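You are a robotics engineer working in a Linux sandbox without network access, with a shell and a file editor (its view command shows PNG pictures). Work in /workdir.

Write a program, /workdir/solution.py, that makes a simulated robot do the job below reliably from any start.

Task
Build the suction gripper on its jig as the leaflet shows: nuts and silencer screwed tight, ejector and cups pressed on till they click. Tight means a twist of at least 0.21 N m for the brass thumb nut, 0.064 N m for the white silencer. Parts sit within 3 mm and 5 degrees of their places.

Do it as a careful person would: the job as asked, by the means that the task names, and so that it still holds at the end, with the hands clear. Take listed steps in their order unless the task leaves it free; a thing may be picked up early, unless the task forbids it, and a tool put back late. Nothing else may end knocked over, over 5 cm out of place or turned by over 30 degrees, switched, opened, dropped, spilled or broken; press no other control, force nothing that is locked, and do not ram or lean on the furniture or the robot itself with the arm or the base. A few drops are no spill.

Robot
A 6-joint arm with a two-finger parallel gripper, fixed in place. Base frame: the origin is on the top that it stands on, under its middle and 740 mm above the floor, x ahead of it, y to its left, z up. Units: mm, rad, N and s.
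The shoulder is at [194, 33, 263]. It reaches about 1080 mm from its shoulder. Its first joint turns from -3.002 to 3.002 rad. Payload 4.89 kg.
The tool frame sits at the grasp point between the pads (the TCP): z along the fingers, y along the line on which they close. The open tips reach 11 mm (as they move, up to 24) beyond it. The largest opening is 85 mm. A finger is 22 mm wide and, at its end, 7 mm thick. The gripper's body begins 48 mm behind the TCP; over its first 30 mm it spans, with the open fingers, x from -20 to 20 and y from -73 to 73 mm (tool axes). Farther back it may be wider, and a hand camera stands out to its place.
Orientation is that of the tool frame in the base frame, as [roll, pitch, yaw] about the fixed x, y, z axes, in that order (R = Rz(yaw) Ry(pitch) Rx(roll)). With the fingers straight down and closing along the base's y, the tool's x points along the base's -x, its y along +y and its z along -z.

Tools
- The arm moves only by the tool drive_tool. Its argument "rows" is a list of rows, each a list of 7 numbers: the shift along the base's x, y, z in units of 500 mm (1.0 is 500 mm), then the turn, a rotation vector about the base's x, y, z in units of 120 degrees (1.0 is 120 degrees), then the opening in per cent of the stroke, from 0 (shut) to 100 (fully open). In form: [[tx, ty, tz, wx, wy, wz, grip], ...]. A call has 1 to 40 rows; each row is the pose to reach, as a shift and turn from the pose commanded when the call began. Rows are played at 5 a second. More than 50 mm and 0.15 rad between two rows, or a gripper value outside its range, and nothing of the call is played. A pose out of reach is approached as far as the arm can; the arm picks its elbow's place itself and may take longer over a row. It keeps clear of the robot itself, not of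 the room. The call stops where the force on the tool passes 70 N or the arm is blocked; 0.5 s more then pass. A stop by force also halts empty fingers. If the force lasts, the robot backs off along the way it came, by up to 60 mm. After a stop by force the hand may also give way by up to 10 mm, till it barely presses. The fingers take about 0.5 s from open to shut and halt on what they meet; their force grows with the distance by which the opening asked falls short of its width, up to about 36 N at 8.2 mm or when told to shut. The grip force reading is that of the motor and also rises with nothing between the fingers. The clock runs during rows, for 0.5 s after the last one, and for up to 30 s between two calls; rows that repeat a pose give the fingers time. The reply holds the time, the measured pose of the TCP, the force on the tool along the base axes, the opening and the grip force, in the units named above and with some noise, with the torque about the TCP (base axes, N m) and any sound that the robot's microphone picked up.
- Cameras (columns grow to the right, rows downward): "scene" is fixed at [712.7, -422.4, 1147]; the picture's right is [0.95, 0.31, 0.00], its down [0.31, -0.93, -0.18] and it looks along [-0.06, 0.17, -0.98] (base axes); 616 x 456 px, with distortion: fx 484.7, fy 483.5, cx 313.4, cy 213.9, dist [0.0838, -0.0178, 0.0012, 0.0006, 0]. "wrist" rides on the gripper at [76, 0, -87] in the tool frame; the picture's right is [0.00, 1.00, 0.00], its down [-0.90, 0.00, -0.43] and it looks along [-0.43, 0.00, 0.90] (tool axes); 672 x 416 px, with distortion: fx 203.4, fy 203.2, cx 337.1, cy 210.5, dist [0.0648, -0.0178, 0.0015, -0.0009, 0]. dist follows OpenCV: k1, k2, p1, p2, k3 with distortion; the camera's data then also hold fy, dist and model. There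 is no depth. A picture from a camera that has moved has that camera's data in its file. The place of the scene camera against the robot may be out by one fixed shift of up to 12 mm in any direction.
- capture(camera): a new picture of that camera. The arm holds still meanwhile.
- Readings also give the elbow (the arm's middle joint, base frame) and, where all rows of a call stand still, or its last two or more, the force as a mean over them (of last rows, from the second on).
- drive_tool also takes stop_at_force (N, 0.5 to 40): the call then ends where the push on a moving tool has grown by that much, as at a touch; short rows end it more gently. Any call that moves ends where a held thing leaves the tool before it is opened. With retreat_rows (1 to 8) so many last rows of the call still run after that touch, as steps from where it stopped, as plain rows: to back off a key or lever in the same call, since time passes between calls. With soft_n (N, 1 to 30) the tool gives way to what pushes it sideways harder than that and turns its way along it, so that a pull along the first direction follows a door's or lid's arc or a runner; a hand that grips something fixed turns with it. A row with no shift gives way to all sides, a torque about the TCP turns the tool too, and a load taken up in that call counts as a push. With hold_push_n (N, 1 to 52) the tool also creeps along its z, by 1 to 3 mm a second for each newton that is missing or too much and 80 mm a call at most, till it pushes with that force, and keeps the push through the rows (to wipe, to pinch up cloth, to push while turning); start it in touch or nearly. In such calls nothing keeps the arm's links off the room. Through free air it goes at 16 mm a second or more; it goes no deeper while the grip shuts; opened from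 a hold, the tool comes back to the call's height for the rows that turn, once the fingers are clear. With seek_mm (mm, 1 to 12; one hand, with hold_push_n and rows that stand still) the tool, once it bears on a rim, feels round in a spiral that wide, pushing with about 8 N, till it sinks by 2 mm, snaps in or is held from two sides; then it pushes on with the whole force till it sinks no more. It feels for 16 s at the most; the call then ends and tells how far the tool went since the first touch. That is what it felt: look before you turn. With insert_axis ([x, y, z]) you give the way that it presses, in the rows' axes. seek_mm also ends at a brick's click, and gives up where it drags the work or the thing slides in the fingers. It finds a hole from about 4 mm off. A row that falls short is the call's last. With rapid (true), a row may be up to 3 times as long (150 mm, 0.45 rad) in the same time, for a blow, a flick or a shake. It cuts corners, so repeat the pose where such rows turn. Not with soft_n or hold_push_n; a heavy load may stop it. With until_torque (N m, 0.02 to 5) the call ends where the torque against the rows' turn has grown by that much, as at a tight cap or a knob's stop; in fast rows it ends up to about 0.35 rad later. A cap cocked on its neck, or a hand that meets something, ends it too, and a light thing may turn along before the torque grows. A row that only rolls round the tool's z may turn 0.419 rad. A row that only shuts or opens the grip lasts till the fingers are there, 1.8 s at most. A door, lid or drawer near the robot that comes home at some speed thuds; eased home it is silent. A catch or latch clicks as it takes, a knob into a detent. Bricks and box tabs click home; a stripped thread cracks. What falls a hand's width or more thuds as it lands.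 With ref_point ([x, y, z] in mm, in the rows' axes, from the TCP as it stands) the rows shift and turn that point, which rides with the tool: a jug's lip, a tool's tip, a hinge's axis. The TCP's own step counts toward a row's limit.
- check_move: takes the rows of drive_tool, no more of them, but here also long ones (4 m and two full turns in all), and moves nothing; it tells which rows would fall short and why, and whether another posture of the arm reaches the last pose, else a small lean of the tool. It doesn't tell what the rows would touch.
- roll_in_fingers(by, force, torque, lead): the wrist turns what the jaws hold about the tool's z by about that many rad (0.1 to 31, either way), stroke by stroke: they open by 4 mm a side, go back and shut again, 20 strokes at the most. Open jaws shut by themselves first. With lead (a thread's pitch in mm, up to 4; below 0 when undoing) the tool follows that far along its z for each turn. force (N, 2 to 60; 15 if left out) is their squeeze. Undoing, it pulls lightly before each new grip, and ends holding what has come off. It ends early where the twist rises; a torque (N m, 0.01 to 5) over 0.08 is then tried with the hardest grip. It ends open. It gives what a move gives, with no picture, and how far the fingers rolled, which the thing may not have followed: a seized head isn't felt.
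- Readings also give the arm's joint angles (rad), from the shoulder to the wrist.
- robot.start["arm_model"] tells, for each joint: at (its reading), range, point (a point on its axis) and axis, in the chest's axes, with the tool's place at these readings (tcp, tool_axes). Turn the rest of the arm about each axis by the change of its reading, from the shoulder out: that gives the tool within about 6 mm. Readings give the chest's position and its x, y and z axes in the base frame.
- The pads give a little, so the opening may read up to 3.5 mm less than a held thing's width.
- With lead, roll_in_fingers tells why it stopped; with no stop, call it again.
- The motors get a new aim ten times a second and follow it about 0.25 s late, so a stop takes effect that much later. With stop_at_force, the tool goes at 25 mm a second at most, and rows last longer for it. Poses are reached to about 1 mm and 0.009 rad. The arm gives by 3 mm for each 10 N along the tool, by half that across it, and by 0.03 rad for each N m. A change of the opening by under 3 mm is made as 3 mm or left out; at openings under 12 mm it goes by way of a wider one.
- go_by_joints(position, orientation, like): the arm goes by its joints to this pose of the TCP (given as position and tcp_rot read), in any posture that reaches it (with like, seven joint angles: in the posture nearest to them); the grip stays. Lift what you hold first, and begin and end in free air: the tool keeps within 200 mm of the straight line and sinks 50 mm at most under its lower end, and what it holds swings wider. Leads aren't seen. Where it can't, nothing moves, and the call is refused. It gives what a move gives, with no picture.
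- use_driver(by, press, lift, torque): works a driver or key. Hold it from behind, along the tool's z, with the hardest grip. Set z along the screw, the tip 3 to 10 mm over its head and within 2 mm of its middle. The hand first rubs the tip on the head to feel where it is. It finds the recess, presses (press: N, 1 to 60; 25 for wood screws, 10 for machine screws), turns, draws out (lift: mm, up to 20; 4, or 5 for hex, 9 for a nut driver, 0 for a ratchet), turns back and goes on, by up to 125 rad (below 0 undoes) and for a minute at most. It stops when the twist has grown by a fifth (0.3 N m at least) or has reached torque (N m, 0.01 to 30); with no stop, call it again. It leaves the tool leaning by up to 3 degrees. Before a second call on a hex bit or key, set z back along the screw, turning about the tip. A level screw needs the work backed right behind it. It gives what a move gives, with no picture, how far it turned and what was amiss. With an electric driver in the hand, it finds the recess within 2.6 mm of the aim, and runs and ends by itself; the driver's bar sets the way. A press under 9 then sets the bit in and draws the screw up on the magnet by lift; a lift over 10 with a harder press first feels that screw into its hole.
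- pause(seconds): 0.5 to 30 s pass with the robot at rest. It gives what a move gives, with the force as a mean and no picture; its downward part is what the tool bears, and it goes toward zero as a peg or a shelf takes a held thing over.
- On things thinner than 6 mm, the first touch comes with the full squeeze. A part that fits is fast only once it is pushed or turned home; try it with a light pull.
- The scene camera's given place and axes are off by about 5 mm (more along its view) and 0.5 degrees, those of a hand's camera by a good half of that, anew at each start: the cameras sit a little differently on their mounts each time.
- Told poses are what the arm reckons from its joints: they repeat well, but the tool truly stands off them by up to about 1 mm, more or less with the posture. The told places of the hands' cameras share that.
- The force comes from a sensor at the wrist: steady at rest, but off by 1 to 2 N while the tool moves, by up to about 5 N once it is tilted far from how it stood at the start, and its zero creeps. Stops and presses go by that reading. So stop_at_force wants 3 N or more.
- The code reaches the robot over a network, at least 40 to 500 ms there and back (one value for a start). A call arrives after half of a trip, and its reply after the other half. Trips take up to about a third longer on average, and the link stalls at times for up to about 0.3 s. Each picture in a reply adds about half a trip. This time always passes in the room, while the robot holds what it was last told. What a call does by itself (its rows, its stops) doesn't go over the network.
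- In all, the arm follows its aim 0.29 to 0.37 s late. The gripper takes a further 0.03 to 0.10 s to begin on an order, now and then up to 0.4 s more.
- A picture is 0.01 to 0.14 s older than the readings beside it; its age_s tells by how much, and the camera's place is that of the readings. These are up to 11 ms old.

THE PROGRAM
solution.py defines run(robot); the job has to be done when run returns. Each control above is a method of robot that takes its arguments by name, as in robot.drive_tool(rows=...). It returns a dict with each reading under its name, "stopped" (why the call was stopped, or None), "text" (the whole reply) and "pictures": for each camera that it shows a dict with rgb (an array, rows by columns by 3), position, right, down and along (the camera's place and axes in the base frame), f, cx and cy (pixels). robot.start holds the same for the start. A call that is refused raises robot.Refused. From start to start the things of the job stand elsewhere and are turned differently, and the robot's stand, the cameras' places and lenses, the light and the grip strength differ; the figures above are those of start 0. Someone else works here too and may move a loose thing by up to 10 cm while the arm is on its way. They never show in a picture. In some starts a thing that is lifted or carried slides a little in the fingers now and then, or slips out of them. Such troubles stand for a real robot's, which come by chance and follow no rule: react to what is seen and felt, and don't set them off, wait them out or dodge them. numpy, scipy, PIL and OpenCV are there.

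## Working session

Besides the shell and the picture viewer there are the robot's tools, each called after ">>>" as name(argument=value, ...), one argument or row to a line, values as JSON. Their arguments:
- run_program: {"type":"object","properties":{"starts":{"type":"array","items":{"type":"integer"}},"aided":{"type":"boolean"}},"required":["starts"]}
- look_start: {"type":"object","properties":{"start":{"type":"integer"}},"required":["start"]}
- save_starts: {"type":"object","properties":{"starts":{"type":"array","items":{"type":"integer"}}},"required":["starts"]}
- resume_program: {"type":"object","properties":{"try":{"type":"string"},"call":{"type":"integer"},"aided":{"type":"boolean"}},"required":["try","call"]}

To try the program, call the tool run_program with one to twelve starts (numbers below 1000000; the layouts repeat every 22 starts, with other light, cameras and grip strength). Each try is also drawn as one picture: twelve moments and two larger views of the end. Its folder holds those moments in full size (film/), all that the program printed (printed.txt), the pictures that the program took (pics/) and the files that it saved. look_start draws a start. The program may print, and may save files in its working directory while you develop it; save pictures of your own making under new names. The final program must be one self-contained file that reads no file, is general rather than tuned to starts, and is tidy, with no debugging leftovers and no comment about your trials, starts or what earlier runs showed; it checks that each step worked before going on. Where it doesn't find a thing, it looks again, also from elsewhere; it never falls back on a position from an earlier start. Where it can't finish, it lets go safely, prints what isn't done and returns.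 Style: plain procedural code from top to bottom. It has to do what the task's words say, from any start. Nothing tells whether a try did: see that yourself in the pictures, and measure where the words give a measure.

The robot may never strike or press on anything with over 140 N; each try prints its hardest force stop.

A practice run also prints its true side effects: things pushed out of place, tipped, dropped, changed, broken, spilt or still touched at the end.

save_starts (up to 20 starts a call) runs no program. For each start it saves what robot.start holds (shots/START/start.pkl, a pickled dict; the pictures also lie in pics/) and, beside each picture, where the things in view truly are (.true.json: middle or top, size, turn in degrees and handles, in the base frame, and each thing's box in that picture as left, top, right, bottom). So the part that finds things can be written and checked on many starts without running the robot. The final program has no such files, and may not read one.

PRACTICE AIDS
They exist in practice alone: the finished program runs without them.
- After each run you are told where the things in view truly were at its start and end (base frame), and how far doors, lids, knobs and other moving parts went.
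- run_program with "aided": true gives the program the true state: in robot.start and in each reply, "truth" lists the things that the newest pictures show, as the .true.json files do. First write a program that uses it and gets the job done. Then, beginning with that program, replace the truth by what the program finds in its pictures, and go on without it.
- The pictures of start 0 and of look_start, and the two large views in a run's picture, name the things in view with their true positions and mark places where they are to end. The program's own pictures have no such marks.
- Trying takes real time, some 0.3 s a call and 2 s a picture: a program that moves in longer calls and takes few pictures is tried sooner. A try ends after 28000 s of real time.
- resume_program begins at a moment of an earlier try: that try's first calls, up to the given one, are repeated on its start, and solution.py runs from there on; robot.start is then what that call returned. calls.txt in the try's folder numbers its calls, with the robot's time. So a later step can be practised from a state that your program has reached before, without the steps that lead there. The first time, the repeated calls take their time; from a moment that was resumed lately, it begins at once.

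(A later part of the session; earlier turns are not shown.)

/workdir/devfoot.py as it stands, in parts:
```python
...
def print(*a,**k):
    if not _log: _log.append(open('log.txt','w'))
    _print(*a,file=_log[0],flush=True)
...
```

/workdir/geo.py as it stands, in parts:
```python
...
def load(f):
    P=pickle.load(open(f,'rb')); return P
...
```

```bash
cd /workdir && cat tab.py; python3 tab.py; cat kin.py | head -60; ls runs start0/pics
```

```text
import json,pickle,numpy as np
for s in range(22):
    T={}
    for ss in (s,s+22):
        for c in ('scene','wrist'):
            try: d=json.load(open(f'shots/{ss}/pics/000_{c}.true.json'))
            except: continue
            if ss==s:
              for t in d['things']: T[(t['name'],tuple(t['centre']))]=t
    st=pickle.load(open(f'shots/{s}/start.pkl','rb'))
    print('==',s,len(T),st['position'],st['tcp_rot'],st['arm_model']['point'][0], st['arm_model']['point'][1], st['chest position'])
    line=[]
    for k in sorted(T):
        t=T[k]
        nm=t['name'].split()[-1]
        line.append(f"{nm}({t['centre'][0]:.0f},{t['centre'][1]:.0f},{t['centre'][2]:.0f}"+(f" y{t['yaw']:.0f}" if nm in('spine','rail','ejector','silencer') else '')+(f" T{t['tilt']}" if t['tilt'] else '')+')')
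    print(' '.join(line))
== 0 15 [287.6, -361.1, 270.4] [-3.14, 0.001, -3.14] [60.0, 0.0, 0.0] [193.9, 33.2, 0.0] [0.1, 0.0, 262.9]
rail(311,-90,23 y4) rail(411,-86,23 y155) cup(528,35,17) cup(688,-287,17) cup(830,-143,25) cup(934,45,17) nut(706,6,10 T16) nut(814,26,8) spine(269,-267,20 y6) ejector(197,-116,13 y25) silencer(857,-7,11 y122 T90) sleeve(789,-69,19) sleeve(874,-284,11) sleeve(903,-221,19) sleeve(1065,-18,11)
== 1 16 [621.4, 136.7, 352.9] [3.141, 0.002, -3.141] [60.0, 0.0, 0.0] [59.4, 138.0, 0.0] [-0.0, 0.0, 262.9]
rail(198,-290,23 y-5) rail(339,-270,23 y-43) cup(678,-299,25) cup(780,-385,25) cup(849,-225,17) cup(989,-287,17) nut(419,-401,18) nut(784,-554,8) spine(258,-500,20 y-179) leaflet(472,-41,133) ejector(479,-561,13 y3) silencer(768,-253,11 y-29 T90) sleeve(451,-203,11) sleeve(483,-402,21) sleeve(685,-234,11) sleeve(993,-466,11)
== 2 16 [485.0, 29.1, 297.0] [3.14, 0.0, -3.14] [60.0, 0.0, 0.0] [94.5, 133.6, 0.0] [-0.2, -0.2, 262.9]
rail(319,70,23 y-3) rail(463,-5,23 y7) cup(690,-195,17) cup(799,-141,17) cup(937,109,17) cup(1086,-194,17) nut(919,-167,12 T47) nut(977,-200,8) spine(493,-191,20 y-163) leaflet(639,298,133) ejector(376,-30,13 y96) silencer(708,-76,21 y96 T90) sleeve(684,123,11) sleeve(821,-201,11) sleeve(883,-4,19) sleeve(1017,-71,19)
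== 3 15 [416.5, -400.8, 290.1] [-3.142, 0.0, -3.14] [60.0, 0.0, 0.0] [182.8, 63.0, 0.0] [-0.0, 0.0, 263.0]
rail(246,-212,23 y2) rail(304,-247,23 y-3) cup(768,-161,17) cup(791,-274,25) cup(820,-469,17) cup(1019,-287,17) nut(653,-453,8) nut(680,-135,8) spine(236,-405,20 y8) ejector(171,-258,13 y100) silencer(937,-110,11 y-71 T90) sleeve(504,-219,21) sleeve(546,-296,21) sleeve(819,-404,19) sleeve(892,-468,11)
== 4 16 [608.5, 18.7, 355.4] [-3.141, 0.0, 3.14] [60.0, 0.0, 0.0] [89.1, 134.9, 0.0] [0.1, -0.1, 263.0]
rail(275,-295,23 y0) rail(364,-248,23 y154) cup(603,-386,27) cup(852,-160,17) cup(941,-139,17) cup(953,-320,25) nut(525,-366,18) nut(820,-397,16) spine(278,-471,20 y7) leaflet(458,5,133) ejector(210,-330,13 y120) silencer(747,-394,19 y17 T90) sleeve(517,-221,21) sleeve(674,-273,21) sleeve(800,-450,19) sleeve(884,-527,11)
== 5 15 [419.3, -408.7, 275.1] [-3.141, 0.0, -3.14] [60.0, 0.0, 0.0] [182.9, 62.7, 0.0] [-0.1, -0.1, 262.9]
rail(273,-26,23 y1) rail(355,-18,23 y16) cup(725,-269,17) cup(727,90,17) cup(832,130,17) cup(1045,-79,17) nut(498,-223,8) nut(757,-200,16) spine(232,-224,20 y-16) ejector(173,-51,13 y-97) silencer(851,-249,11 y109 T90) sleeve(562,-228,11) sleeve(639,-202,11) sleeve(664,79,11) sleeve(688,33,11)
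== 6 15 [511.0, -122.8, 263.8] [3.142, 0.0, 3.141] [60.0, 0.0, 0.0] [132.9, 117.2, 0.0] [0.1, -0.0, 263.0]
rail(239,-61,23 y-163) rail(328,0,23 y38) cup(648,201,17) cup(704,44,17) cup(790,197,25) cup(825,282,25) nut(566,181,18) nut(752,332,16) spine(440,-247,20 y48) ejector(439,-111,13 y-17) silencer(908,166,11 y-125 T90) sleeve(596,457,11) sleeve(744,436,11) sleeve(896,441,11) sleeve(934,270,19)
== 7 15 [480.4, -229.3, 357.9] [-3.14, 0.0, 3.141] [60.0, 0.0, 0.0] [157.2, 97.9, 0.0] [0.1, 0.1, 262.9]
rail(308,-128,23 y8) rail(406,-109,23 y-161) cup(654,-116,27) cup(764,-207,24 T152) cup(823,-19,17) cup(1008,-255,25) nut(626,-311,8) nut(886,-155,16) spine(366,-319,20 y-7) ejector(204,-85,13 y25) silencer(1079,4,11 y58 T90) sleeve(680,-354,11) sleeve(752,-254,10 T90) sleeve(814,-347,11) sleeve(878,-367,11)
== 8 16 [408.1, -254.3, 309.0] [-3.141, 0.0, 3.14] [60.0, 0.0, 0.0] [172.0, 80.6, 0.0] [-0.1, -0.1, 262.9]
rail(265,-179,23 y-25) rail(481,-424,23 y-112) cup(627,-132,17) cup(740,-138,17) cup(850,-126,17) cup(926,-360,25) nut(760,-297,16) nut(940,-178,8) spine(221,-404,20 y2) leaflet(487,58,133) ejector(221,-334,13 y160) silencer(1007,-224,11 y62 T90) sleeve(678,-440,19) sleeve(805,-442,19) sleeve(822,-314,19) sleeve(873,-339,19)
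== 9 15 [173.5, -584.0, 285.7] [3.142, -0.001, 3.14] [60.0, 0.0, 0.0] [197.9, -4.9, 0.0] [0.1, 0.2, 263.1]
rail(208,-323,23 y-2) rail(314,-293,23 y-19) cup(639,-464,17) cup(651,-552,17) cup(758,-226,17) cup(920,-400,25) nut(646,-279,8) nut(832,-347,16) spine(179,-518,20 y-6) ejector(127,-446,13 y14) silencer(532,-405,21 y126 T90) sleeve(564,-508,11) sleeve(580,-410,21) sleeve(899,-549,11) sleeve(1039,-354,11)
== 10 16 [462.2, -15.3, 323.6] [-3.14, 0.002, -3.141] [60.0, 0.0, 0.0] [110.9, 128.3, 0.0] [0.0, -0.0, 263.3]
rail(338,-5,23 y5) rail(425,31,23 y-14) cup(806,-250,17) cup(913,-245,17) cup(956,114,17) cup(978,-91,25) nut(629,-209,8) nut(743,84,8) spine(351,-221,20 y4) leaflet(604,268,133) ejector(235,-69,13 y-26) silencer(690,-98,21 y-150 T90) sleeve(444,-163,10 T90) sleeve(726,-243,11) sleeve(948,-4,19) sleeve(1085,-124,10 T90)
== 11 16 [343.1, -371.8, 309.4] [-3.14, 0.0, -3.14] [60.0, 0.0, 0.0] [189.1, 48.7, 0.0] [-0.1, -0.1, 263.0]
rail(200,-324,23 y-2) rail(299,-235,23 y-168) cup(680,-237,17) cup(700,-413,25) cup(787,-531,17) cup(894,-157,17) nut(431,-303,18) nut(440,-405,18) spine(395,-554,20 y169) leaflet(621,-93,133) ejector(92,-354,13 y-4) silencer(582,-415,21 y-144 T90) sleeve(569,-509,11) sleeve(780,-303,19) sleeve(834,-437,19) sleeve(882,-475,19)
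== 12 16 [501.1, 64.8, 350.8] [3.142, 0.0, 3.142] [60.0, 0.0, 0.0] [81.9, 136.2, 0.0] [-0.0, 0.0, 263.1]
rail(201,-241,23 y0) rail(271,-317,23 y0) cup(581,-453,17) cup(644,-407,25) cup(649,-210,17) cup(858,-415,25) nut(390,-465,8) nut(404,-251,18) spine(208,-485,20 y-10) leaflet(463,-44,133) ejector(38,-238,13 y-38) silencer(501,-518,11 y-32 T90) sleeve(493,-459,11) sleeve(639,-515,11) sleeve(843,-173,11) sleeve(877,-344,19)
== 13 16 [429.2, 108.7, 274.1] [-3.141, 0.0, -3.142] [60.0, 0.0, 0.0] [69.6, 137.7, 0.0] [0.0, -0.2, 263.0]
rail(366,-70,23 y171) rail(456,-51,23 y-2) cup(703,-295,17) cup(818,39,17) cup(826,-105,25) cup(934,-4,17) nut(869,-306,8) nut(1077,-216,16) spine(381,-267,20 y-17) leaflet(666,221,133) ejector(277,-115,13 y-14) silencer(1101,-132,12 y80 T94) sleeve(614,-319,11) sleeve(723,-154,21) sleeve(723,-70,21) sleeve(928,-304,11)
== 14 15 [146.0, -512.5, 357.1] [3.141, 0.0, 3.141] [60.0, 0.0, 0.0] [197.4, -13.1, 0.0] [0.1, -0.1, 263.0]
rail(207,-347,23 y-2) rail(306,-295,23 y-15) cup(484,-311,27) cup(555,-543,17) cup(637,-422,17) cup(852,-484,25) nut(743,-518,12 T46) nut(828,-555,8) spine(238,-536,20 y1) ejector(134,-299,13 y-13) silencer(859,-272,11 y-54 T90) sleeve(649,-344,10 T90) sleeve(754,-211,11) sleeve(805,-355,19) sleeve(892,-405,19)
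== 15 16 [386.3, 446.6, 287.7] [-3.141, -0.002, -3.141] [60.0, 0.0, 0.0] [-28.4, 106.0, 0.0] [-0.1, 0.2, 262.9]
rail(125,241,23 y42) rail(139,339,23 y49) cup(330,603,17) cup(404,518,27) cup(750,544,17) cup(834,632,17) nut(453,689,8) nut(530,587,16) spine(334,150,20 y34) leaflet(185,714,133) ejector(40,177,13 y41) silencer(598,592,19 y35 T90) sleeve(311,425,21) sleeve(547,638,19) sleeve(552,775,11) sleeve(679,473,11)
== 16 16 [621.5, 138.2, 353.4] [-3.141, 0.002, -3.14] [60.0, 0.0, 0.0] [59.0, 138.0, 0.0] [0.0, 0.0, 263.1]
rail(179,-237,23 y5) rail(253,-301,23 y-175) cup(452,-179,17) cup(454,-386,27) cup(618,-172,17) cup(1002,-377,17) nut(701,-174,8) nut(773,-331,16) spine(204,-496,20 y5) leaflet(456,-21,133) ejector(96,-280,13 y4) silencer(772,-255,19 y-133 T90) sleeve(306,-342,10 T90) sleeve(480,-273,21) sleeve(568,-487,11) sleeve(944,-266,11)
== 17 16 [454.6, 211.2, 341.2] [3.141, 0.002, 3.142] [60.0, 0.0, 0.0] [34.3, 135.6, 0.0] [-0.1, 0.0, 262.9]
rail(276,-138,23 y-2) rail(361,-100,23 y6) cup(480,-311,17) cup(648,-279,17) cup(764,-40,17) cup(833,-60,17) nut(857,-180,16) nut(1023,-124,8) spine(305,-301,20 y-8) leaflet(656,136,133) ejector(181,-65,13 y6) silencer(653,-349,11 y92 T90) sleeve(725,-99,19) sleeve(741,-359,11) sleeve(867,-245,19) sleeve(875,-357,11)
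== 18 16 [513.3, -106.7, 319.6] [-3.141, 0.0, -3.142] [60.0, 0.0, 0.0] [128.9, 119.6, 0.0] [-0.0, 0.1, 263.0]
rail(375,-53,23 y-6) rail(579,-237,23 y92) cup(695,-153,17 T54) cup(749,82,17) cup(858,-275,17 T180) cup(900,-108,25) nut(720,-269,8) nut(812,107,8) spine(253,-233,20 y9) leaflet(478,194,133) ejector(307,-116,13 y-91) silencer(979,-190,19 y-15 T90) sleeve(688,-7,11) sleeve(772,-265,11) sleeve(899,-272,11) sleeve(961,-268,11)
== 19 15 [428.8, -200.7, 264.0] [-3.141, 0.0, 3.141] [60.0, 0.0, 0.0] [161.2, 93.8, 0.0] [0.0, -0.1, 263.0]
rail(417,6,23 y57) rail(432,97,23 y-135) cup(566,194,27) cup(915,219,17) cup(938,358,25) cup(969,540,17) nut(688,187,18) nut(760,552,8) spine(502,-158,20 y59) ejector(324,-104,13 y52) silencer(762,44,11 y-101 T90) sleeve(669,51,10 T90) sleeve(764,187,21) sleeve(794,126,11) sleeve(856,139,11)
== 20 16 [602.4, 172.9, 296.7] [-3.142, 0.0, 3.14] [60.0, 0.0, 0.0] [50.2, 137.7, 0.0] [0.1, 0.1, 263.2]
rail(291,-152,23 y24) rail(368,-44,23 y-133) cup(529,96,27) cup(616,-53,17) cup(711,216,25) cup(782,1,17) nut(577,-146,8) nut(899,130,8) spine(412,-296,20 y51) leaflet(352,299,133) ejector(490,-310,13 y47) silencer(848,32,11 y-80 T90) sleeve(641,369,11) sleeve(756,133,19) sleeve(791,319,19) sleeve(985,336,11)
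== 21 16 [512.3, 40.9, 259.4] [3.141, 0.0, 3.141] [60.0, 0.0, 0.0] [88.6, 135.0, 0.0] [-0.1, 0.0, 263.1]
rail(319,185,23 y-22) rail(418,117,23 y-9) cup(538,-1,27) cup(615,86,27) cup(951,18,25) cup(1014,-106,25) nut(718,-158,8) nut(820,159,8) spine(396,-129,20 y161) leaflet(692,315,133) ejector(186,106,13 y29) silencer(760,-30,11 y-170 T90) sleeve(614,-134,11) sleeve(786,-154,11) sleeve(838,-14,19) sleeve(1076,147,11)
import numpy as np, json
from scipy.spatial.transform import Rotation as Rot
UP=np.array([0,0,1.]); BASE=np.array([60,0,263.])
def ik(p,R):
    z=R[:,2]; W=p-242*z-BASE; r=np.hypot(*W[:2])
    if r<140: return None
    q1=np.arctan2(W[1],W[0])-np.arcsin(134/r)
    f=np.array([np.cos(q1),np.sin(q1),0]); l=np.array([-f[1],f[0],0])
    u=np.cross(z,l); u/=np.linalg.norm(u)
    V=W-100*u-134*l; d=np.linalg.norm(V)
    if d>816.8 or d<120: return None
    q4=np.arccos((d*d-425**2-392**2)/(2*425*392))
    q2=np.arctan2(V@f,V[2])-np.arctan2(392*np.sin(q4),425+392*np.cos(q4))
    phi=np.arctan2(-u[2],u@f); q5=q2+q4-phi
    q6=np.arccos(z@l)
    q7=np.arctan2(R[:,1]@u,-R[:,0]@u)
    a=np.sin(q2)*f+np.cos(q2)*UP; E=BASE+425*a
    caps=[(BASE+138*l,BASE+138*l+400*a,50),(BASE+38*l,BASE+158*l,60),(E+27*l,E+147*l,55),(E+7*l,BASE+V+7*l,38),(BASE+V-13*l,BASE+V+127*l,40),
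      (BASE+V+134*l-10*u,BASE+V+134*l+110*u,40),(BASE+W-20*z,p-60*z,42)]
    return np.array([q1,q2,0,q4,q5,q6,q7]),caps
def leafdist(caps,c,yaw):
    R=Rot.from_euler('z',yaw,degrees=True).as_matrix(); a=np.radians(28)
    A=R@np.array([[1,0,0],[0,np.sin(a),np.cos(a)],[0,-np.cos(a),np.sin(a)]]).T
    o=np.array([c[0],c[1],0])+R@[0,-94,2]+A[:,1]*149
    out=[]
    for a,b,r in caps:
        P=(np.linspace(a,b,30)-o)@A
        out.append(np.linalg.norm(np.maximum(np.abs(P)-[210,149,2],0),axis=1).min()-r)
    return np.array(out)
def tool(az,tilt):
    h=np.array([np.cos(az),np.sin(az),0]); z=np.sin(tilt)*h-np.cos(tilt)*UP; x=np.cos(tilt)*h+np.sin(tilt)*UP
    return np.stack([x,np.cross(z,x),z],1)
def truth(s):
    T={}
    for ss in (s,s+22):
        for c in ('scene','wrist'):
            try: d=json.load(open(f'shots/{ss}/pics/000_{c}.true.json'))
            except: continue
            for t in d['things']:
                if ss==s or t['name']=='leaflet': T[(t['name'],tuple(t['centre']))]=t
    return list(T.values())
if __name__=='__main__':
    for p,e in (([287.6, -361.1, 270.4],[-3.14, 0.001, -3.14]),([599.6, -100.3, 380.1],[3.138, 0.002, 3.14])):
        print(ik(np.array(p),Rot.from_euler('xyz',e).as_matrix())[0].round(3))
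    for p,e in (([823.4,-371.7,66.9],[-3.127, 0.557, -1.565]),([824.3, -375.5, 73.0],[-3.119, 0.56, -1.56]),([820.0, -347.9, 55.3],[-3.135, 0.0, -1.573]),([732.3, -347.9, 59.3],[3.138, 0.009, -1.274]),([852.6, -140.1, 65.7],[3.138, 0.794, -1.573]),([851.8, -111.7, 58.9],[-3.14, 0.009, -1.571])):
        q,c=ik(np.array(p),Rot.from_euler('xyz',e).as_matrix()); print(q.round(2),leafdist(c,[458,5],7).round(),leafdist(c,[493,-27],14).round())
    for s in range(22):
        T=truth(s); Lf=[t for t in T if t['name']=='leaflet']
        print('==',s,[(l['centre'][:2],l['yaw']) for l in Lf])
        for t in T:
            if t['name']=='leaflet': continue
            c=np.array(t['centre']); az0=np.arctan2(c[1],c[0]-60); best=[]
            for tl in range(0,60,5):
                b=(-999,0)
                for da in range(-90,91,10):
                    R=tool(az0+np.radians(da),np.radians(tl)); k=ik(c+[0,0,3]-12*R[:,2],R)
                    if k is None: continue
                    low=min(min(a[2],b_[2])-r for a,b_,r in k[1])
                    d=min(leafdist(k[1],Lf[0]['centre'],Lf[0]['yaw']).min() if Lf else 99, low+5)
                    b=max(b,(round(d),da))
runs:
003_start4
004_start4
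005_start4
006_start11
007_start11
008_start11
009_start11
010_start11
011_start11
012_start11
013_start11
014_start11
015_start11
016_start11
017_start11
018_start11
019_start11
020_start11
021_start11
022_start0
022_start1
022_start12
022_start15
022_start18
022_start20
022_start24
022_start32
022_start35
022_start36
022_start7
022_start9
023_start0
023_start12
023_start18
023_start20
023_start23
023_start36
023_start7
023_start9

start0/pics:
000_scene.json
000_scene.png
000_wrist.json
000_wrist.png
```

View /workdir/start0/pics/000_scene.png

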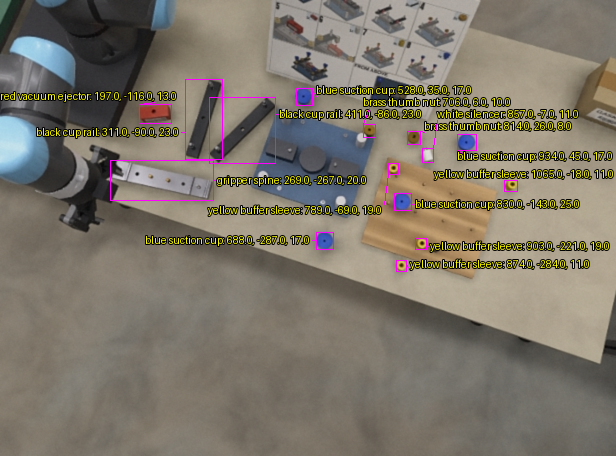

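```bash
cd /workdir && python3 -c "
import pickle,numpy as np
st=pickle.load(open('shots/4/start.pkl','rb'))
for k,v in st['arm_model'].items(): print(k,np.array(v).round(3).tolist() if not isinstance(v,str) else v)
print([k for k in st]); print(st['text'][:1500])
"; grep -l go_by_joints *.py; grep -n "go_by" runs/*/calls.txt | head; grep -n "posture" runs/*/log.txt runs/*/printed.txt 2>/dev/null | cut -c1-400 | head
```

```text
at [-0.212, 0.118, 0.0, 1.679, 1.797, 1.571, -0.211]
range [[-2.967, 2.967], [-1.658, 1.955], [0.0, 0.0], [0.035, 2.862], [-1.152, 4.765], [-2.967, 2.967], [-3.054, 3.054]]
point [[60.0, 0.0, 0.0], [89.1, 134.9, 0.0], [89.1, 134.9, 0.0], [110.2, -3.7, 422.1], [483.7, -84.3, 334.5], [510.5, 39.9, 334.5], [608.3, 18.8, 234.5]]
axis [[0.0, 0.0, 1.0], [0.211, 0.978, 0.0], [0.0, 0.0, 0.0], [0.211, 0.978, 0.0], [-0.211, -0.978, 0.0], [-0.978, 0.211, -0.0], [0.0, 0.0, -1.0]]
runs/014_start11/log.txt:3:-4 would fall short: row 1, 2, 3, 4, 5, 6, 7 (row 1: the arm would meet the robot's body; short by 22.0 mm and 0.052 rad; no clear posture reaches the last pose from here; it does with the tool turned by [0.262, -0.017, 0.0] rad about the base axes)
runs/014_start11/log.txt:15:176 would fall short: row 1, 2, 3, 4, 5, 6, 7 (row 1: the arm would meet the robot's body; short by 20.0 mm and 3.089 rad; no clear posture reaches the last pose from here; it does with the tool turned by [-0.175, 0.192, 0.0] rad about the base axes)
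runs/003_start4/printed.txt:34:1000 {'stopped': None, 'text': 'would fall short: row 1 (row 1: joint 3 at its end (1 is at the shoulder); short by 56.0 mm and 0.0 rad; no clear posture reaches the last pose from here)', 'would fall short': 'row 1 (row 1: joint 3 at its end (1 is at the shoulder); short by 56.0 mm and 0.0 rad; no clear posture reaches the last pose from here)', 'truth': [{'name': 'Traceback (most recent call last):
  File "<string>", line 4, in <module>
    for k,v in st['arm_model'].items(): print(k,np.array(v).round(3).tolist() if not isinstance(v,str) else v)
                                                ~~~~~~~~~~~~~~~~~^^^
numpy._core._exceptions._UFuncOutputCastingError: Cannot cast ufunc 'multiply' output from dtype('float64') to dtype('bool') with casting rule 'same_kind'
```

```bash
cd /workdir && cat x2.py x3.py x4.py x5.py x6.py | cut -c1-260; ls runs/021_start11; tail -n 30 runs/021_start11/log.txt | cut -c1-330
```

```text
def run(robot):
    begin(robot); seed(robot.start['truth']); W['jig']=flat(510,-360,0,0); W['board']=flat(817,-402,0,0.02)
    views=[]
    for yaw,lean in ((np.pi,0),(-1.3,0.2),(0.3,-0.1)):
        R=tool_axes(yaw,lean); travel(frame(W['jig'][:3,3]+[0,0,30]-130*R[:,2],R)); views.append(look())
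    W['jig'],s=calibrate(W['jig'],views); print(pp(W['jig']),s,W['eye'][:3,3],turn_of(W['eye'][:3,:3]))
    checkpoint('views')
    t=thing('spine'); xpick(t); checkpoint('spine_held')
    part=xput(W['jig']@flat(0,0,40),TWO,10,(JIG,W['jig'])); checkpoint('spine_down')
    if (inverse(part)@W['tool']@W['in_hand'])[2,3]>3: xseek(part)
    xrelease(); t['placed']=True; checkpoint('spine_done')
def xstage(t,spot):
    k=t['kind']; part=xgoal(flat(*spot),ALL); tool=part@inverse(W['in_hand'])
    travel(shifted(tool,15*UP)); move(shifted(tool,-2*UP),step=4,stop_at_force=4); xrelease()
def run(robot):
    restore(robot,'/workdir/runs/007_start11/ck_spine_done.pkl')
    sp=[t for t in W['things'] if t['kind']=='spine'][0]
    for near,spot in (((431,-303),(340,-540,0)),((440,-405),(420,-550,0))):
        t=thing('nut',np.array(near)); xpick(t); xstage(t,spot)
    checkpoint('nuts_staged')
    t=thing('silencer'); 
    travel(frame(apply(t['pose'],(0,0,17))+70*UP,tool_axes(-1.5))); v=look(); best=(0,None); c=apply(t['pose'],(0,0,17))
    for a in np.arange(12)*np.pi/6:
        p,s=fit(SHAPES['silencer'],frame(c,turn(swing(UP,heading(a))))@frame((0,0,-17)),[v],LYING,scenery(t)); print(a,pp(p),s)
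        if s>best[0]: best=s,p
    t['pose']=best[1]; checkpoint('sil_seen')
def run(robot):
    restore(robot,'/workdir/runs/009_start11/ck_sil_seen.pkl')
    sp=[t for t in W['things'] if t['kind']=='spine'][0]
    t=thing('silencer'); a=np.arctan2(t['pose'][1,2],t['pose'][0,2])
    g=frame(apply(t['pose'],(0,0,17))+(tip_reach(34)-8.5)*UP,tool_axes(a+np.pi/2)); print(hand_gap(g,(34,44),room(t)))
    travel(shifted(g,50*UP),44); settle(shifted(g,20*UP)); move(g,step=5,stop_at_force=5); W['robot'].verbose=True; set_grip(0); W['robot'].verbose=False
    W['held']=t; W['in_hand']=inverse(W['tool'])@t['pose']; move(shifted(W['aim'],70*UP),step=20); xhand()
    part=frame((500,-540,11),turn(swing(UP,heading(-1.0))))@frame((0,0,-17)); tool=frame((500,-540,g[2,3]-10),tool_axes(-1.0+np.pi/2))
    travel(shifted(tool,15*UP)); move(shifted(tool,-2*UP),step=4,stop_at_force=4); t['pose']=W['tool']@W['in_hand']; set_grip(46); W['held']=None; move(shifted(W['aim'],50*UP)); v=look()
    t['pose'],s=fit(SHAPES['silencer'],t['pose'],[v],LYING); print(pp(t['pose']),s); tell('silencer')
    checkpoint('sil_staged')
    for side in (-1,1):
        t=thing('rail'); xpick(t)
        part=xput(sp['pose']@flat(95*side,0,16,np.pi/2),TWO,23,(SHAPES['spine'],sp['pose']))
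        if depth(part)>3: xseek(part)
        xrelease(); t['placed']=True
    checkpoint('rails')
    t=thing('nut'); xpick(t); checkpoint('nut_held')
    part=xput(sp['pose']@flat(95,0,30),ALL,9,(SHAPES['spine'],sp['pose'])); checkpoint('nut_on')
    W['robot'].verbose=True
    r=note_reply(W['robot'].roll_in_fingers(by=20,lead=1.25,torque=0.25)); W['aim']=W['tool']; print(r['text'][:900]); look(); tell('nut')
    checkpoint('rolled')
def run(robot):
    restore(robot,'/workdir/runs/019_start11/ck_sil_tight.pkl'); W['robot'].verbose=False
    t=thing('silencer'); ej=[t for t in W['things'] if t['kind']=='ejector'][0]; unhand(t,ej['pose']@flat(0,0,18))
    rail=min([t for t in W['things'] if t['kind']=='rail'],key=lambda t:t['pose'][0,3])
    for s in BOTH:
        t=thing('sleeve'); xpick(t)
        part=xput(rail['pose']@flat(80*s,0,14),ALL,32,(SHAPES['rail'],rail['pose'])); xrelease(); t['placed']=True
    checkpoint('sleeves')
    t=thing('cup'); W['robot'].verbose=True; xpick(t); W['robot'].verbose=False; checkpoint('cup_held')
    part=xput(rail['pose']@flat(80,0,36),ALL,10,(SHAPES['rail'],rail['pose'])); checkpoint('cup_on')
    W['robot'].verbose=True
    for i in range(12):
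        r=move(shifted(W['aim'],-1.5*UP)); print('   depth',depth(part))
        if W['reply']['force'][2]>35 or r.get('heard'): break
    xhand(); unload(); xrelease(); t['placed']=True; checkpoint('cup_pressed')
    W['robot'].verbose=False
    t=thing('cup'); xpick(t); part=xgoal(rail['pose']@flat(-80,0,36),ALL); travel(shifted(part@inverse(W['in_hand']),40*UP)); xhand()
    taps(part,10,[(x,y) for y in (-1,0,1) for x in (-2,-1,0,1,2)]+[(0,-2),(0,2),(0,3),(0,-3),(3,0),(-3,0)])
import re
def run(robot):
    begin(robot); travel(frame((520,-100,200),tool_axes(0.0)))
    rng=np.random.default_rng(1); out=[]
    while len(out)<420:
        az=rng.uniform(-2.1,1.9); z=rng.choice([28,40,80,130,200]); lean=rng.choice([0,0,0.2,0.4,0.6,0.8]); side=rng.choice([0,1]); 
        yaw=az+(rng.uniform(-3,3) if lean==0 else rng.uniform(-.7,.7)+np.pi*side)
        R=tool_axes(yaw,lean*(1 if side else -1))
        P=[frame(SHOULDER*(1,0,0)+r*heading(az)+z*UP,R) for r in np.arange(480,90,-12)]
        if not in_range(joints_for(P[0])): continue
        a=joints_for(W['aim']); b=joints_for(P[0]); lead=[arm_at(q)[0] for q in np.linspace(a,b,8)[1:-1]]
        try: t=chk(lead+P)
        except robot.Refused as e: print('refused',e); continue
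        m=re.search(r'row (\d+)',t); n=int(m.group(1))-1-6 if m and 'short' in t else 99
        out.append((az,z,lean,side,yaw,P,n,t))
    pickle.dump(out,open('probe.pkl','wb'))
calls.txt
ck_cup_held.pkl
ck_cup_on.pkl
ck_cup_pressed.pkl
ck_sleeves.pkl
film
film.png
log.txt
pics
printed.txt
solution.py
v254.pkl
v260.pkl
v263.pkl
v269.pkl
v273.pkl
v280.pkl
v283.pkl
v290.pkl
v294.pkl
v301.pkl
v304.pkl
v321.pkl
v327.pkl
v331.pkl
v337.pkl
v340.pkl
   #333 drive 3 {'stop_at_force': 6} t681.6 p[680.6, -238.0, 36.6] F[0.4, 0.3, 0.2] T[-0.05, 0.06, 0.02] w50.4/0.1 
  at [ 680.6 -238.    36.6] yaw 134.93 ax [ 0. -0. -1.] want [ 680.29 -237.37   36.71] yaw 135.00 ax [-0.  0. -1.]
   #337 capture wrist
  inhand was [ 0.85  0.5  38.1 ] yaw -15.13 ax [-0. -0. -1.] fit [ 0.58 -0.02 38.48] yaw -15.13 ax [-0.03  0.02 -1.  ] 0.3107250530417355 world [ 680.11 -238.03   47.92] yaw 150.06 ax [ 0.03 -0.01  1.  ]
      truth cup [679.0, -237.0, 65.0] 150.0 0 [48.0, 82.0]
  goal score 5.9943690440055555
   #340 capture wrist
  inhand was [ 0.85  0.5  38.1 ] yaw -15.13 ax [-0. -0. -1.] fit [ 0.34  0.23 38.08] yaw -15.13 ax [-0.  0. -1.] 0.3493720364310424 world [ 406.41 -441.5   133.22] yaw 120.44 ax [ 0.01 -0.    1.  ]
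      truth cup [406.0, -441.0, 150.0] 121.0 1 [133.0, 167.0]
tap (-2, -1) [-2.1 -0.3  7.5] [-0.5, 1.2, 0.4] True 
tap (-1, -1) [-0.8 -1.6  8.2] [-0.7, 0.3, 0.9] True 
tap (0, -1) [-0.1 -0.5  8. ] [-0.7, -0.1, 0.5] True 
tap (1, -1) [ 0.5 -1.6  8.2] [-0.2, -0.3, 0.2] True 
tap (2, -1) [ 1.9 -1.3  8.1] [0.0, 0.4, 0.6] True 
tap (-2, 0) [-1.8  0.5  3.7] [-0.4, 0.4, 0.2] False 
tap (-1, 0) [-0.9  0.4  7.1] [-1.0, 0.2, 0.4] True 
tap (0, 0) [0.4 0.6 8.1] [-0.8, -0.7, 0.4] True 
tap (1, 0) [ 0.3 -0.8  8.2] [-0.6, -0.1, 0.8] True 
tap (2, 0) [2.5 0.1 8.1] [-0.5, -0.5, 1.0] True 
tap (-2, 1) [-2.1  0.7  4.2] [-0.5, 0.0, 0.5] False 
tap (-1, 1) [-1.3  0.6  6.4] [-1.6, 0.3, -0.7] True 
tap (0, 1) [ 0.3 -0.2  8. ] [0.2, 0.2, 1.1] True 
tap (1, 1) [1.2 1.1 8.3] [-0.8, 0.0, 0.9] True 
tap (2, 1) [1.9 1.  8. ] [-0.5, 0.0, 1.2] True 
tap (0, -2) [-0.8 -2.   8.1] [-0.4, 0.6, 1.0] True 
tap (0, 2) [0.2 2.3 8.1] [-0.3, -0.1, 0.6] True 
tap (0, 3) [-0.2  3.   8. ] [-0.7, 0.8, 1.0] True 
tap (0, -3) [ 0.8 -3.1  8.1] [-0.2, 0.1, 0.4] True 
tap (3, 0) [2.2 0.  8. ] [-0.5, 0.2, 0.9] True 
tap (-3, 0) [-2.9  0.   7.6] [0.5, 0.6, 0.4] True 
```

```bash
cd /workdir && grep -n "depth\|heard\|snap" runs/021_start11/log.txt | cut -c1-260 | head -20; grep -h "roll_" runs/01[0-9]_start11/log.txt runs/020_start11/log.txt | cut -c1-520 | head -24; grep -h "commanded pose" runs/*/printed.txt runs/*/log.txt | cut -c1-300 | head -3
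```

```text
73:   depth 7.934636620840784
75:   depth 5.635059079029581
77:   depth 4.632303693130396
79:   depth 3.534027785642067
81:   depth 1.332332228559281
83:   depth 0.2341606223345849
85:   depth -0.265665513453925
87:   depth -0.36697665958642744
89:   depth -0.666467194333265
91:   depth -0.666467194333265
93:   depth -0.7650143074331979
95:   depth -0.8649890160863052
96:   #320 drive 1  t667.6 p[405.0, -280.6, 128.8] F[-4.5, 4.7, 20.5] T[0.14, 0.03, 0.02] w38.9/42.5 heard: snap 
   #140 roll_ 0 {'by': 20, 'lead': 1.25, 'torque': 0.25} t263.6 p[405.1, -360.1, 100.8] F[-0.2, 0.3, 0.4] T[-0.03, -0.03, -0.02] w42.0/0.0 fingers rolled: 17.977 strokes: 7 {'fingers rolled': 17.977, 'strokes': 7}
   #143 roll_ 0 {'by': 25, 'lead': 1.25, 'torque': 0.25} t326.9 p[405.2, -359.5, 97.9] F[0.1, -0.1, -0.4] T[0.02, 0.01, 0.0] w42.0/0.0 fingers rolled: 15.708 strokes: 6 {'fingers rolled': 15.708, 'strokes': 6}
   #146 roll_ 0 {'by': 25, 'lead': 1.25, 'torque': 0.25} t363.6 p[404.7, -359.1, 96.8] F[0.0, -0.6, -0.5] T[0.09, 0.0, 0.0] w42.0/0.0 fingers rolled: 4.59 strokes: 4 stopped: the twist at the wrist rose to the torque asked for {'fingers rolled': 4.59, 'strokes': 4}
   #149 roll_ 0 {'by': 25, 'lead': 1.25, 'torque': 0.25} t377.1 p[404.3, -359.3, 96.7] F[0.1, -0.3, 0.2] T[0.05, 0.01, 0.01] w42.0/0.0 fingers rolled: 0.0 strokes: 2 stopped: the twist at the wrist rose to the torque asked for {'fingers rolled': 0.0, 'strokes': 2}
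   #154 roll_ 0 {'by': 3, 'lead': 1.25, 'torque': 0.3} t391.3 p[404.1, -359.3, 96.9] F[-0.6, 0.2, -0.2] T[-0.01, -0.1, 0.0] w42.0/0.0 fingers rolled: 0.0 strokes: 2 stopped: the twist at the wrist rose to the torque asked for {'fingers rolled': 0.0, 'strokes': 2}
   #157 roll_ 0 {'by': 3, 'lead': 1.25, 'torque': 0.4} t404.7 p[404.5, -359.1, 96.8] F[-0.2, -0.3, -0.2] T[0.06, -0.05, -0.01] w42.0/0.1 fingers rolled: 0.0 strokes: 2 stopped: the twist at the wrist rose to the torque asked for {'fingers rolled': 0.0, 'strokes': 2}
   #160 roll_ 0 {'by': 3, 'lead': 1.25, 'torque': 0.5} t418.0 p[404.5, -359.1, 96.6] F[-0.4, -0.5, 0.0] T[0.08, -0.05, 0.0] w42.0/0.1 fingers rolled: 0.0 strokes: 2 stopped: the twist at the wrist rose to the torque asked for {'fingers rolled': 0.0, 'strokes': 2}
   #163 roll_ 0 {'by': 3, 'lead': 1.25, 'torque': 0.7} t431.1 p[404.5, -359.0, 95.6] F[-0.5, -0.2, -0.7] T[0.02, -0.08, 0.0] w42.0/0.1 fingers rolled: 0.0 strokes: 2 stopped: the twist at the wrist rose to the torque asked for {'fingers rolled': 0.0, 'strokes': 2}
   #166 roll_ 0 {'by': 3, 'lead': 1.25, 'torque': 1.0} t450.8 p[404.9, -359.9, 94.7] F[-0.7, 0.2, -0.8] T[-0.05, -0.1, -0.01] w42.0/0.1 fingers rolled: 3.002 strokes: 3 {'fingers rolled': 3.002, 'strokes': 3}
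   #169 roll_ 0 {'by': 3, 'lead': 1.25, 'torque': 1.4} t489.4 p[405.1, -359.4, 93.9] F[-0.4, -0.3, -0.2] T[0.03, -0.06, 0.0] w42.8/0.1 fingers rolled: 2.286 strokes: 5 stopped: it turns too hard, or the strokes slip, at about 0.73 N m {'fingers rolled': 2.286, 'strokes': 5}
   #172 roll_ 0 {'by': 3, 'lead': 1.25, 'torque': 2.0} t522.2 p[405.6, -359.9, 93.7] F[-0.7, -0.3, -0.4] T[0.03, -0.11, 0.02] w43.7/0.0 fingers rolled: 3.002 strokes: 4 {'fingers rolled': 3.002, 'strokes': 4}
   #244 roll_ 0 {'by': 25, 'lead': 0.9, 'torque': 0.1} t559.3 p[500.0, -359.9, 112.4] F[-0.6, -0.2, 0.1] T[0.03, -0.09, 0.0] w31.9/0.1 fingers rolled: 17.802 strokes: 7 
   #247 roll_ 0 {'by': 25, 'lead': 0.9, 'torque': 0.1} t583.1 p[499.9, -359.8, 112.3] F[-1.0, -0.5, -0.2] T[0.09, -0.14, -0.01] w31.9/0.0 fingers rolled: 0.663 strokes: 2 stopped: the twist at the wrist rose to the torque asked for 
   #250 roll_ 0 {'by': 3, 'lead': 0.9, 'torque': 0.08} t595.7 p[499.8, -359.8, 112.4] F[-0.8, -0.1, 0.4] T[0.01, -0.13, 0.01] w31.9/0.1 fingers rolled: 0.017 strokes: 2 stopped: the twist at the wrist rose to the torque asked for 
   #253 roll_ 0 {'by': 3, 'lead': 0.9, 'torque': 0.1} t608.9 p[499.9, -359.8, 112.5] F[-0.6, -0.6, -0.1] T[0.07, -0.1, 0.01] w32.3/0.1 fingers rolled: 0.087 strokes: 2 stopped: the twist at the wrist rose to the torque asked for 
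   #256 roll_ 0 {'by': 3, 'lead': 0.9, 'torque': 0.13} t621.9 p[499.8, -359.8, 112.6] F[-0.4, -0.5, 0.1] T[0.07, -0.07, 0.0] w32.3/0.0 fingers rolled: 0.0 strokes: 2 stopped: the twist at the wrist rose to the torque asked for 
   #259 roll_ 0 {'by': 3, 'lead': 0.9, 'torque': 0.16} t635.5 p[499.8, -359.7, 112.8] F[-0.4, -0.4, -0.4] T[0.03, -0.06, -0.01] w32.8/0.0 fingers rolled: 0.087 strokes: 2 stopped: the twist at the wrist rose to the torque asked for 
   #262 roll_ 0 {'by': 3, 'lead': 0.9, 'torque': 0.2} t648.4 p[499.6, -359.9, 113.1] F[-0.3, 0.0, -0.6] T[0.0, -0.03, 0.02] w32.3/0.1 fingers rolled: 0.087 strokes: 2 stopped: the twist at the wrist rose to the torque asked for 
   #265 roll_ 0 {'by': 3, 'lead': 0.9, 'torque': 0.25} t661.1 p[499.6, -359.7, 113.3] F[-0.1, 0.0, 0.1] T[0.0, 0.0, 0.0] w32.3/0.0 fingers rolled: 0.087 strokes: 2 stopped: the twist at the wrist rose to the torque asked for 
   #268 roll_ 0 {'by': 3, 'lead': 0.9, 'torque': 0.3} t674.0 p[499.7, -359.5, 113.4] F[-0.6, 0.1, -0.3] T[-0.02, -0.09, 0.02] w31.9/0.1 fingers rolled: 0.227 strokes: 2 stopped: the twist at the wrist rose to the torque asked for 
   #271 roll_ 0 {'by': 3, 'lead': 0.9, 'torque': 0.4} t687.0 p[499.9, -359.1, 113.4] F[-0.4, 0.1, -0.1] T[-0.01, -0.05, 0.0] w32.3/0.0 fingers rolled: 0.087 strokes: 2 stopped: the twist at the wrist rose to the torque asked for 
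   #274 roll_ 0 {'by': 3, 'lead': 0.9, 'torque': 0.5} t700.7 p[500.1, -359.5, 113.8] F[-0.6, 0.2, -0.5] T[-0.03, -0.05, 0.0] w32.3/0.0 fingers rolled: 0.209 strokes: 2 stopped: the twist at the wrist rose to the torque asked for 
go t 48.0 p [823.4, -371.7, 66.9] rot [-3.127, 0.557, -1.565] F [-0.1, -0.9, 0.8] T [0.02, 0.0, 0.0] w 85.2 0.1 stop stopped in row 7: the arm was blocked (upper arm on something outside); the commanded pose is now the measured one
go t 49.0 p [824.3, -375.5, 73.0] rot [-3.119, 0.56, -1.56] F [-0.2, -0.6, 1.4] T [-0.05, -0.02, 0.01] w 85.2 0.0 stop stopped in row 2: the arm was blocked (upper arm on something outside); the commanded pose is now the measured one
touch100 t 32.3 p [719.8, -180.2, 11.0] rot [-3.141, 0.0, 3.139] F [-0.3, 0.2, 0.8] T [-0.02, -0.04, 0.03] w 85.2 0.2 stop stopped in row 8: the force on the tool changed by as much as was asked; the commanded pose now lies on the row's line, as far along as the tool got
```

```bash
cd /workdir && sed -n '/PICK cup/,/checkpoint cup_pressed/p' runs/021_start11/log.txt | cut -c1-200 | head -40; head -c 1200 runs/021_start11/calls.txt; cat runs/021_start11/printed.txt | tail -20 | cut -c1-400
```

```text
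PICK cup [ 700. -413.    8.] yaw 133.00 ax [0. 0. 1.] grip [ 700.   -413.     44.61] yaw 125.00 ax [-0.  0. -1.]
   #291 drive 2  t636.4 p[441.4, -309.0, 166.9] F[-0.7, -0.3, 0.3] T[0.01, -0.11, 0.02] w31.5/0.1 
   #292 drive 9  t639.0 p[700.1, -413.0, 94.5] F[-0.2, -0.1, -0.2] T[0.01, -0.03, 0.02] w52.5/0.0 
   #293 drive 1  t640.0 p[700.2, -412.9, 94.5] F[-0.2, 0.0, -0.3] T[-0.01, -0.02, 0.02] w52.5/0.1 
   #294 capture wrist
  fit [ 700.53 -413.82    8.1 ] yaw 132.55 ax [-0.  0.  1.] 0.745590299779004
      truth cup [700.0, -413.0, 25.0] 133.0 0 [8.0, 42.0]
   #295 drive 1  t641.0 p[700.6, -413.1, 65.3] F[-0.5, -0.5, 0.3] T[0.07, -0.08, 0.02] w52.5/0.0 
   #296 drive 1  t642.0 p[700.5, -414.3, 64.0] F[-0.3, -0.6, -0.3] T[0.07, -0.04, 0.01] w52.5/0.0 
   #297 drive 3 {'stop_at_force': 6} t643.5 p[700.7, -414.1, 44.5] F[-0.3, 0.5, 0.1] T[-0.07, -0.05, 0.02] w52.5/0.0 
  at [ 700.7 -414.1   44.5] yaw 125.19 ax [ 0.  0. -1.] want [ 700.53 -413.82   44.7 ] yaw 125.00 ax [-0.  0. -1.]
   #298 drive 3  t645.8 p[700.6, -414.3, 46.1] F[-1.2, 0.2, 4.6] T[0.11, -0.01, 0.01] w26.0/40.4 
   #299 drive 3  t647.1 p[700.3, -413.7, 93.4] F[-0.5, -0.2, -0.5] T[0.02, -0.07, -0.01] w26.0/40.3 
   #300 drive 1  t648.1 p[700.5, -413.8, 93.7] F[-0.9, 0.0, -0.5] T[-0.01, -0.11, -0.01] w26.0/40.8 
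   #301 capture wrist
  inhand was [ 0.51  0.15 38.  ] yaw -7.36 ax [-0.  0. -1.] fit [-0.08  0.64 38.7 ] yaw -7.36 ax [-0.03 -0.01 -1.  ] 0.3138316096536501 world [ 701.16 -413.53   55.01] yaw 132.67 ax [ 0.01 -0.03  1.  
      truth cup [700.0, -413.0, 72.0] 134.0 0 [55.0, 89.0]
== checkpoint cup_held call 301
  goal score 5.997875823728498
PUT cup [ 405.8  -281.39   92.66] yaw 120.33 ax [0. 0. 1.]
   #304 capture wrist
  inhand was [ 0.51  0.15 38.  ] yaw -7.36 ax [-0.  0. -1.] fit [-0.28  0.72 38.77] yaw -7.35 ax [-0.03  0.01 -1.  ] 0.3197009493789702 world [ 406.37 -282.26  132.63] yaw 120.22 ax [ 0.03 -0.02  1.  
      truth cup [405.0, -281.0, 150.0] 122.0 0 [133.0, 167.0]
  base [ 406.11 -361.41   56.71] yaw 90.33 ax [0. 0. 1.] -> [ 404.8  -360.45   56.65] yaw 89.79 ax [0. 0. 1.] 0.5416819666259276
  off [-0.25  0.08 14.13] yaw -0.02 ax [-0. -0.  1.]
   #307 drive 4 {'stop_at_force': 5} t655.3 p[405.3, -281.3, 139.4] F[-0.8, -0.3, -0.3] T[0.04, -0.11, 0.03] w36.3/43.8 stopped in row 4: FORCE 
  end [-0.28  0.42  8.83] yaw -0.02 ax [-0. -0.  1.]
== checkpoint cup_on call 307
   #308 drive 1  t656.2 p[405.4, -281.2, 138.5] F[0.1, -0.3, 0.3] T[0.02, 0.02, 0.03] w38.9/43.6 
   depth 7.934636620840784
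   #309 drive 1  t657.2 p[405.5, -281.2, 136.2] F[-0.6, -0.3, -0.4] T[0.03, -0.09, 0.01] w38.9/43.1 
   depth 5.635059079029581
   #310 drive 1  t658.1 p[405.1, -281.3, 135.2] F[-0.5, -0.2, -0.1] T[0.02, -0.07, 0.0] w38.9/42.4 
   depth 4.632303693130396
   #311 drive 1  t659.1 p[405.5, -281.2, 134.1] F[-0.6, -0.4, -0.2] T[0.03, -0.08, 0.01] w38.9/42.8 
   depth 3.534027785642067
   #312 drive 1  t660.0 p[405.1, -281.3, 131.9] F[-0.4, -0.7, 0.2] T[0.09, -0.06, 0.02] w38.9/42.5 
   depth 1.332332228559281
   #313 drive 1  t661.0 p[405.5, -281.1, 130.8] F[0.1, 0.0, -0.1] T[-0.02, -0.01, 0.02] w38.9/42.6 
   depth 0.2341606223345849
1 2.1 s drive_tool
2 3.1 s drive_tool
3 3.2 s capture
4 7.0 s drive_tool
5 8.0 s drive_tool
6 8.1 s capture
7 16.3 s drive_tool
8 17.2 s drive_tool
9 17.3 s capture
10 19.8 s drive_tool
11 20.7 s drive_tool
12 20.8 s capture
13 21.9 s drive_tool
14 23.4 s drive_tool
15 24.9 s drive_tool
16 26.3 s drive_tool
17 27.3 s drive_tool
18 27.4 s capture
19 29.9 s drive_tool
20 30.9 s drive_tool
21 31.0 s capture
22 32.0 s drive_tool
23 33.6 s drive_tool
24 35.2 s drive_tool
25 36.5 s drive_tool
26 37.5 s drive_tool
27 37.5 s capture
28 42.5 s drive_tool
29 43.5 s drive_tool
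30 43.5 s capture
31 44.6 s drive_tool
32 46.1 s drive_tool
33 47.7 s drive_tool
34 49.0 s drive_tool
35 50.0 s drive_tool
36 50.0 s capture
37 53.2 s drive_tool
38 55.1 s drive_tool
39 56.6 s drive_tool
40 58.0 s drive_tool
41 59.0 s drive_tool
42 59.0 s capture
43 61.0 s drive_tool
44 62.5 s drive_tool
45 63.5 s drive_tool
46 63.6 s capture
47 64.6 s drive_tool
48 65.5 s drive_tool
49 67.1 s drive_tool
50 68.6 s drive_tool
51 70.0 s drive_tool
52 70.9 s drive_tool
53 71.0 s capture
54 73.5 s drive_tool
55 75.4 s drive_tool
56 77.0 s drive_tool
57 78.3 s drive_tool
58 79.3 s drive_tool
59 79.3 s capture
60 85.8 s drive
```

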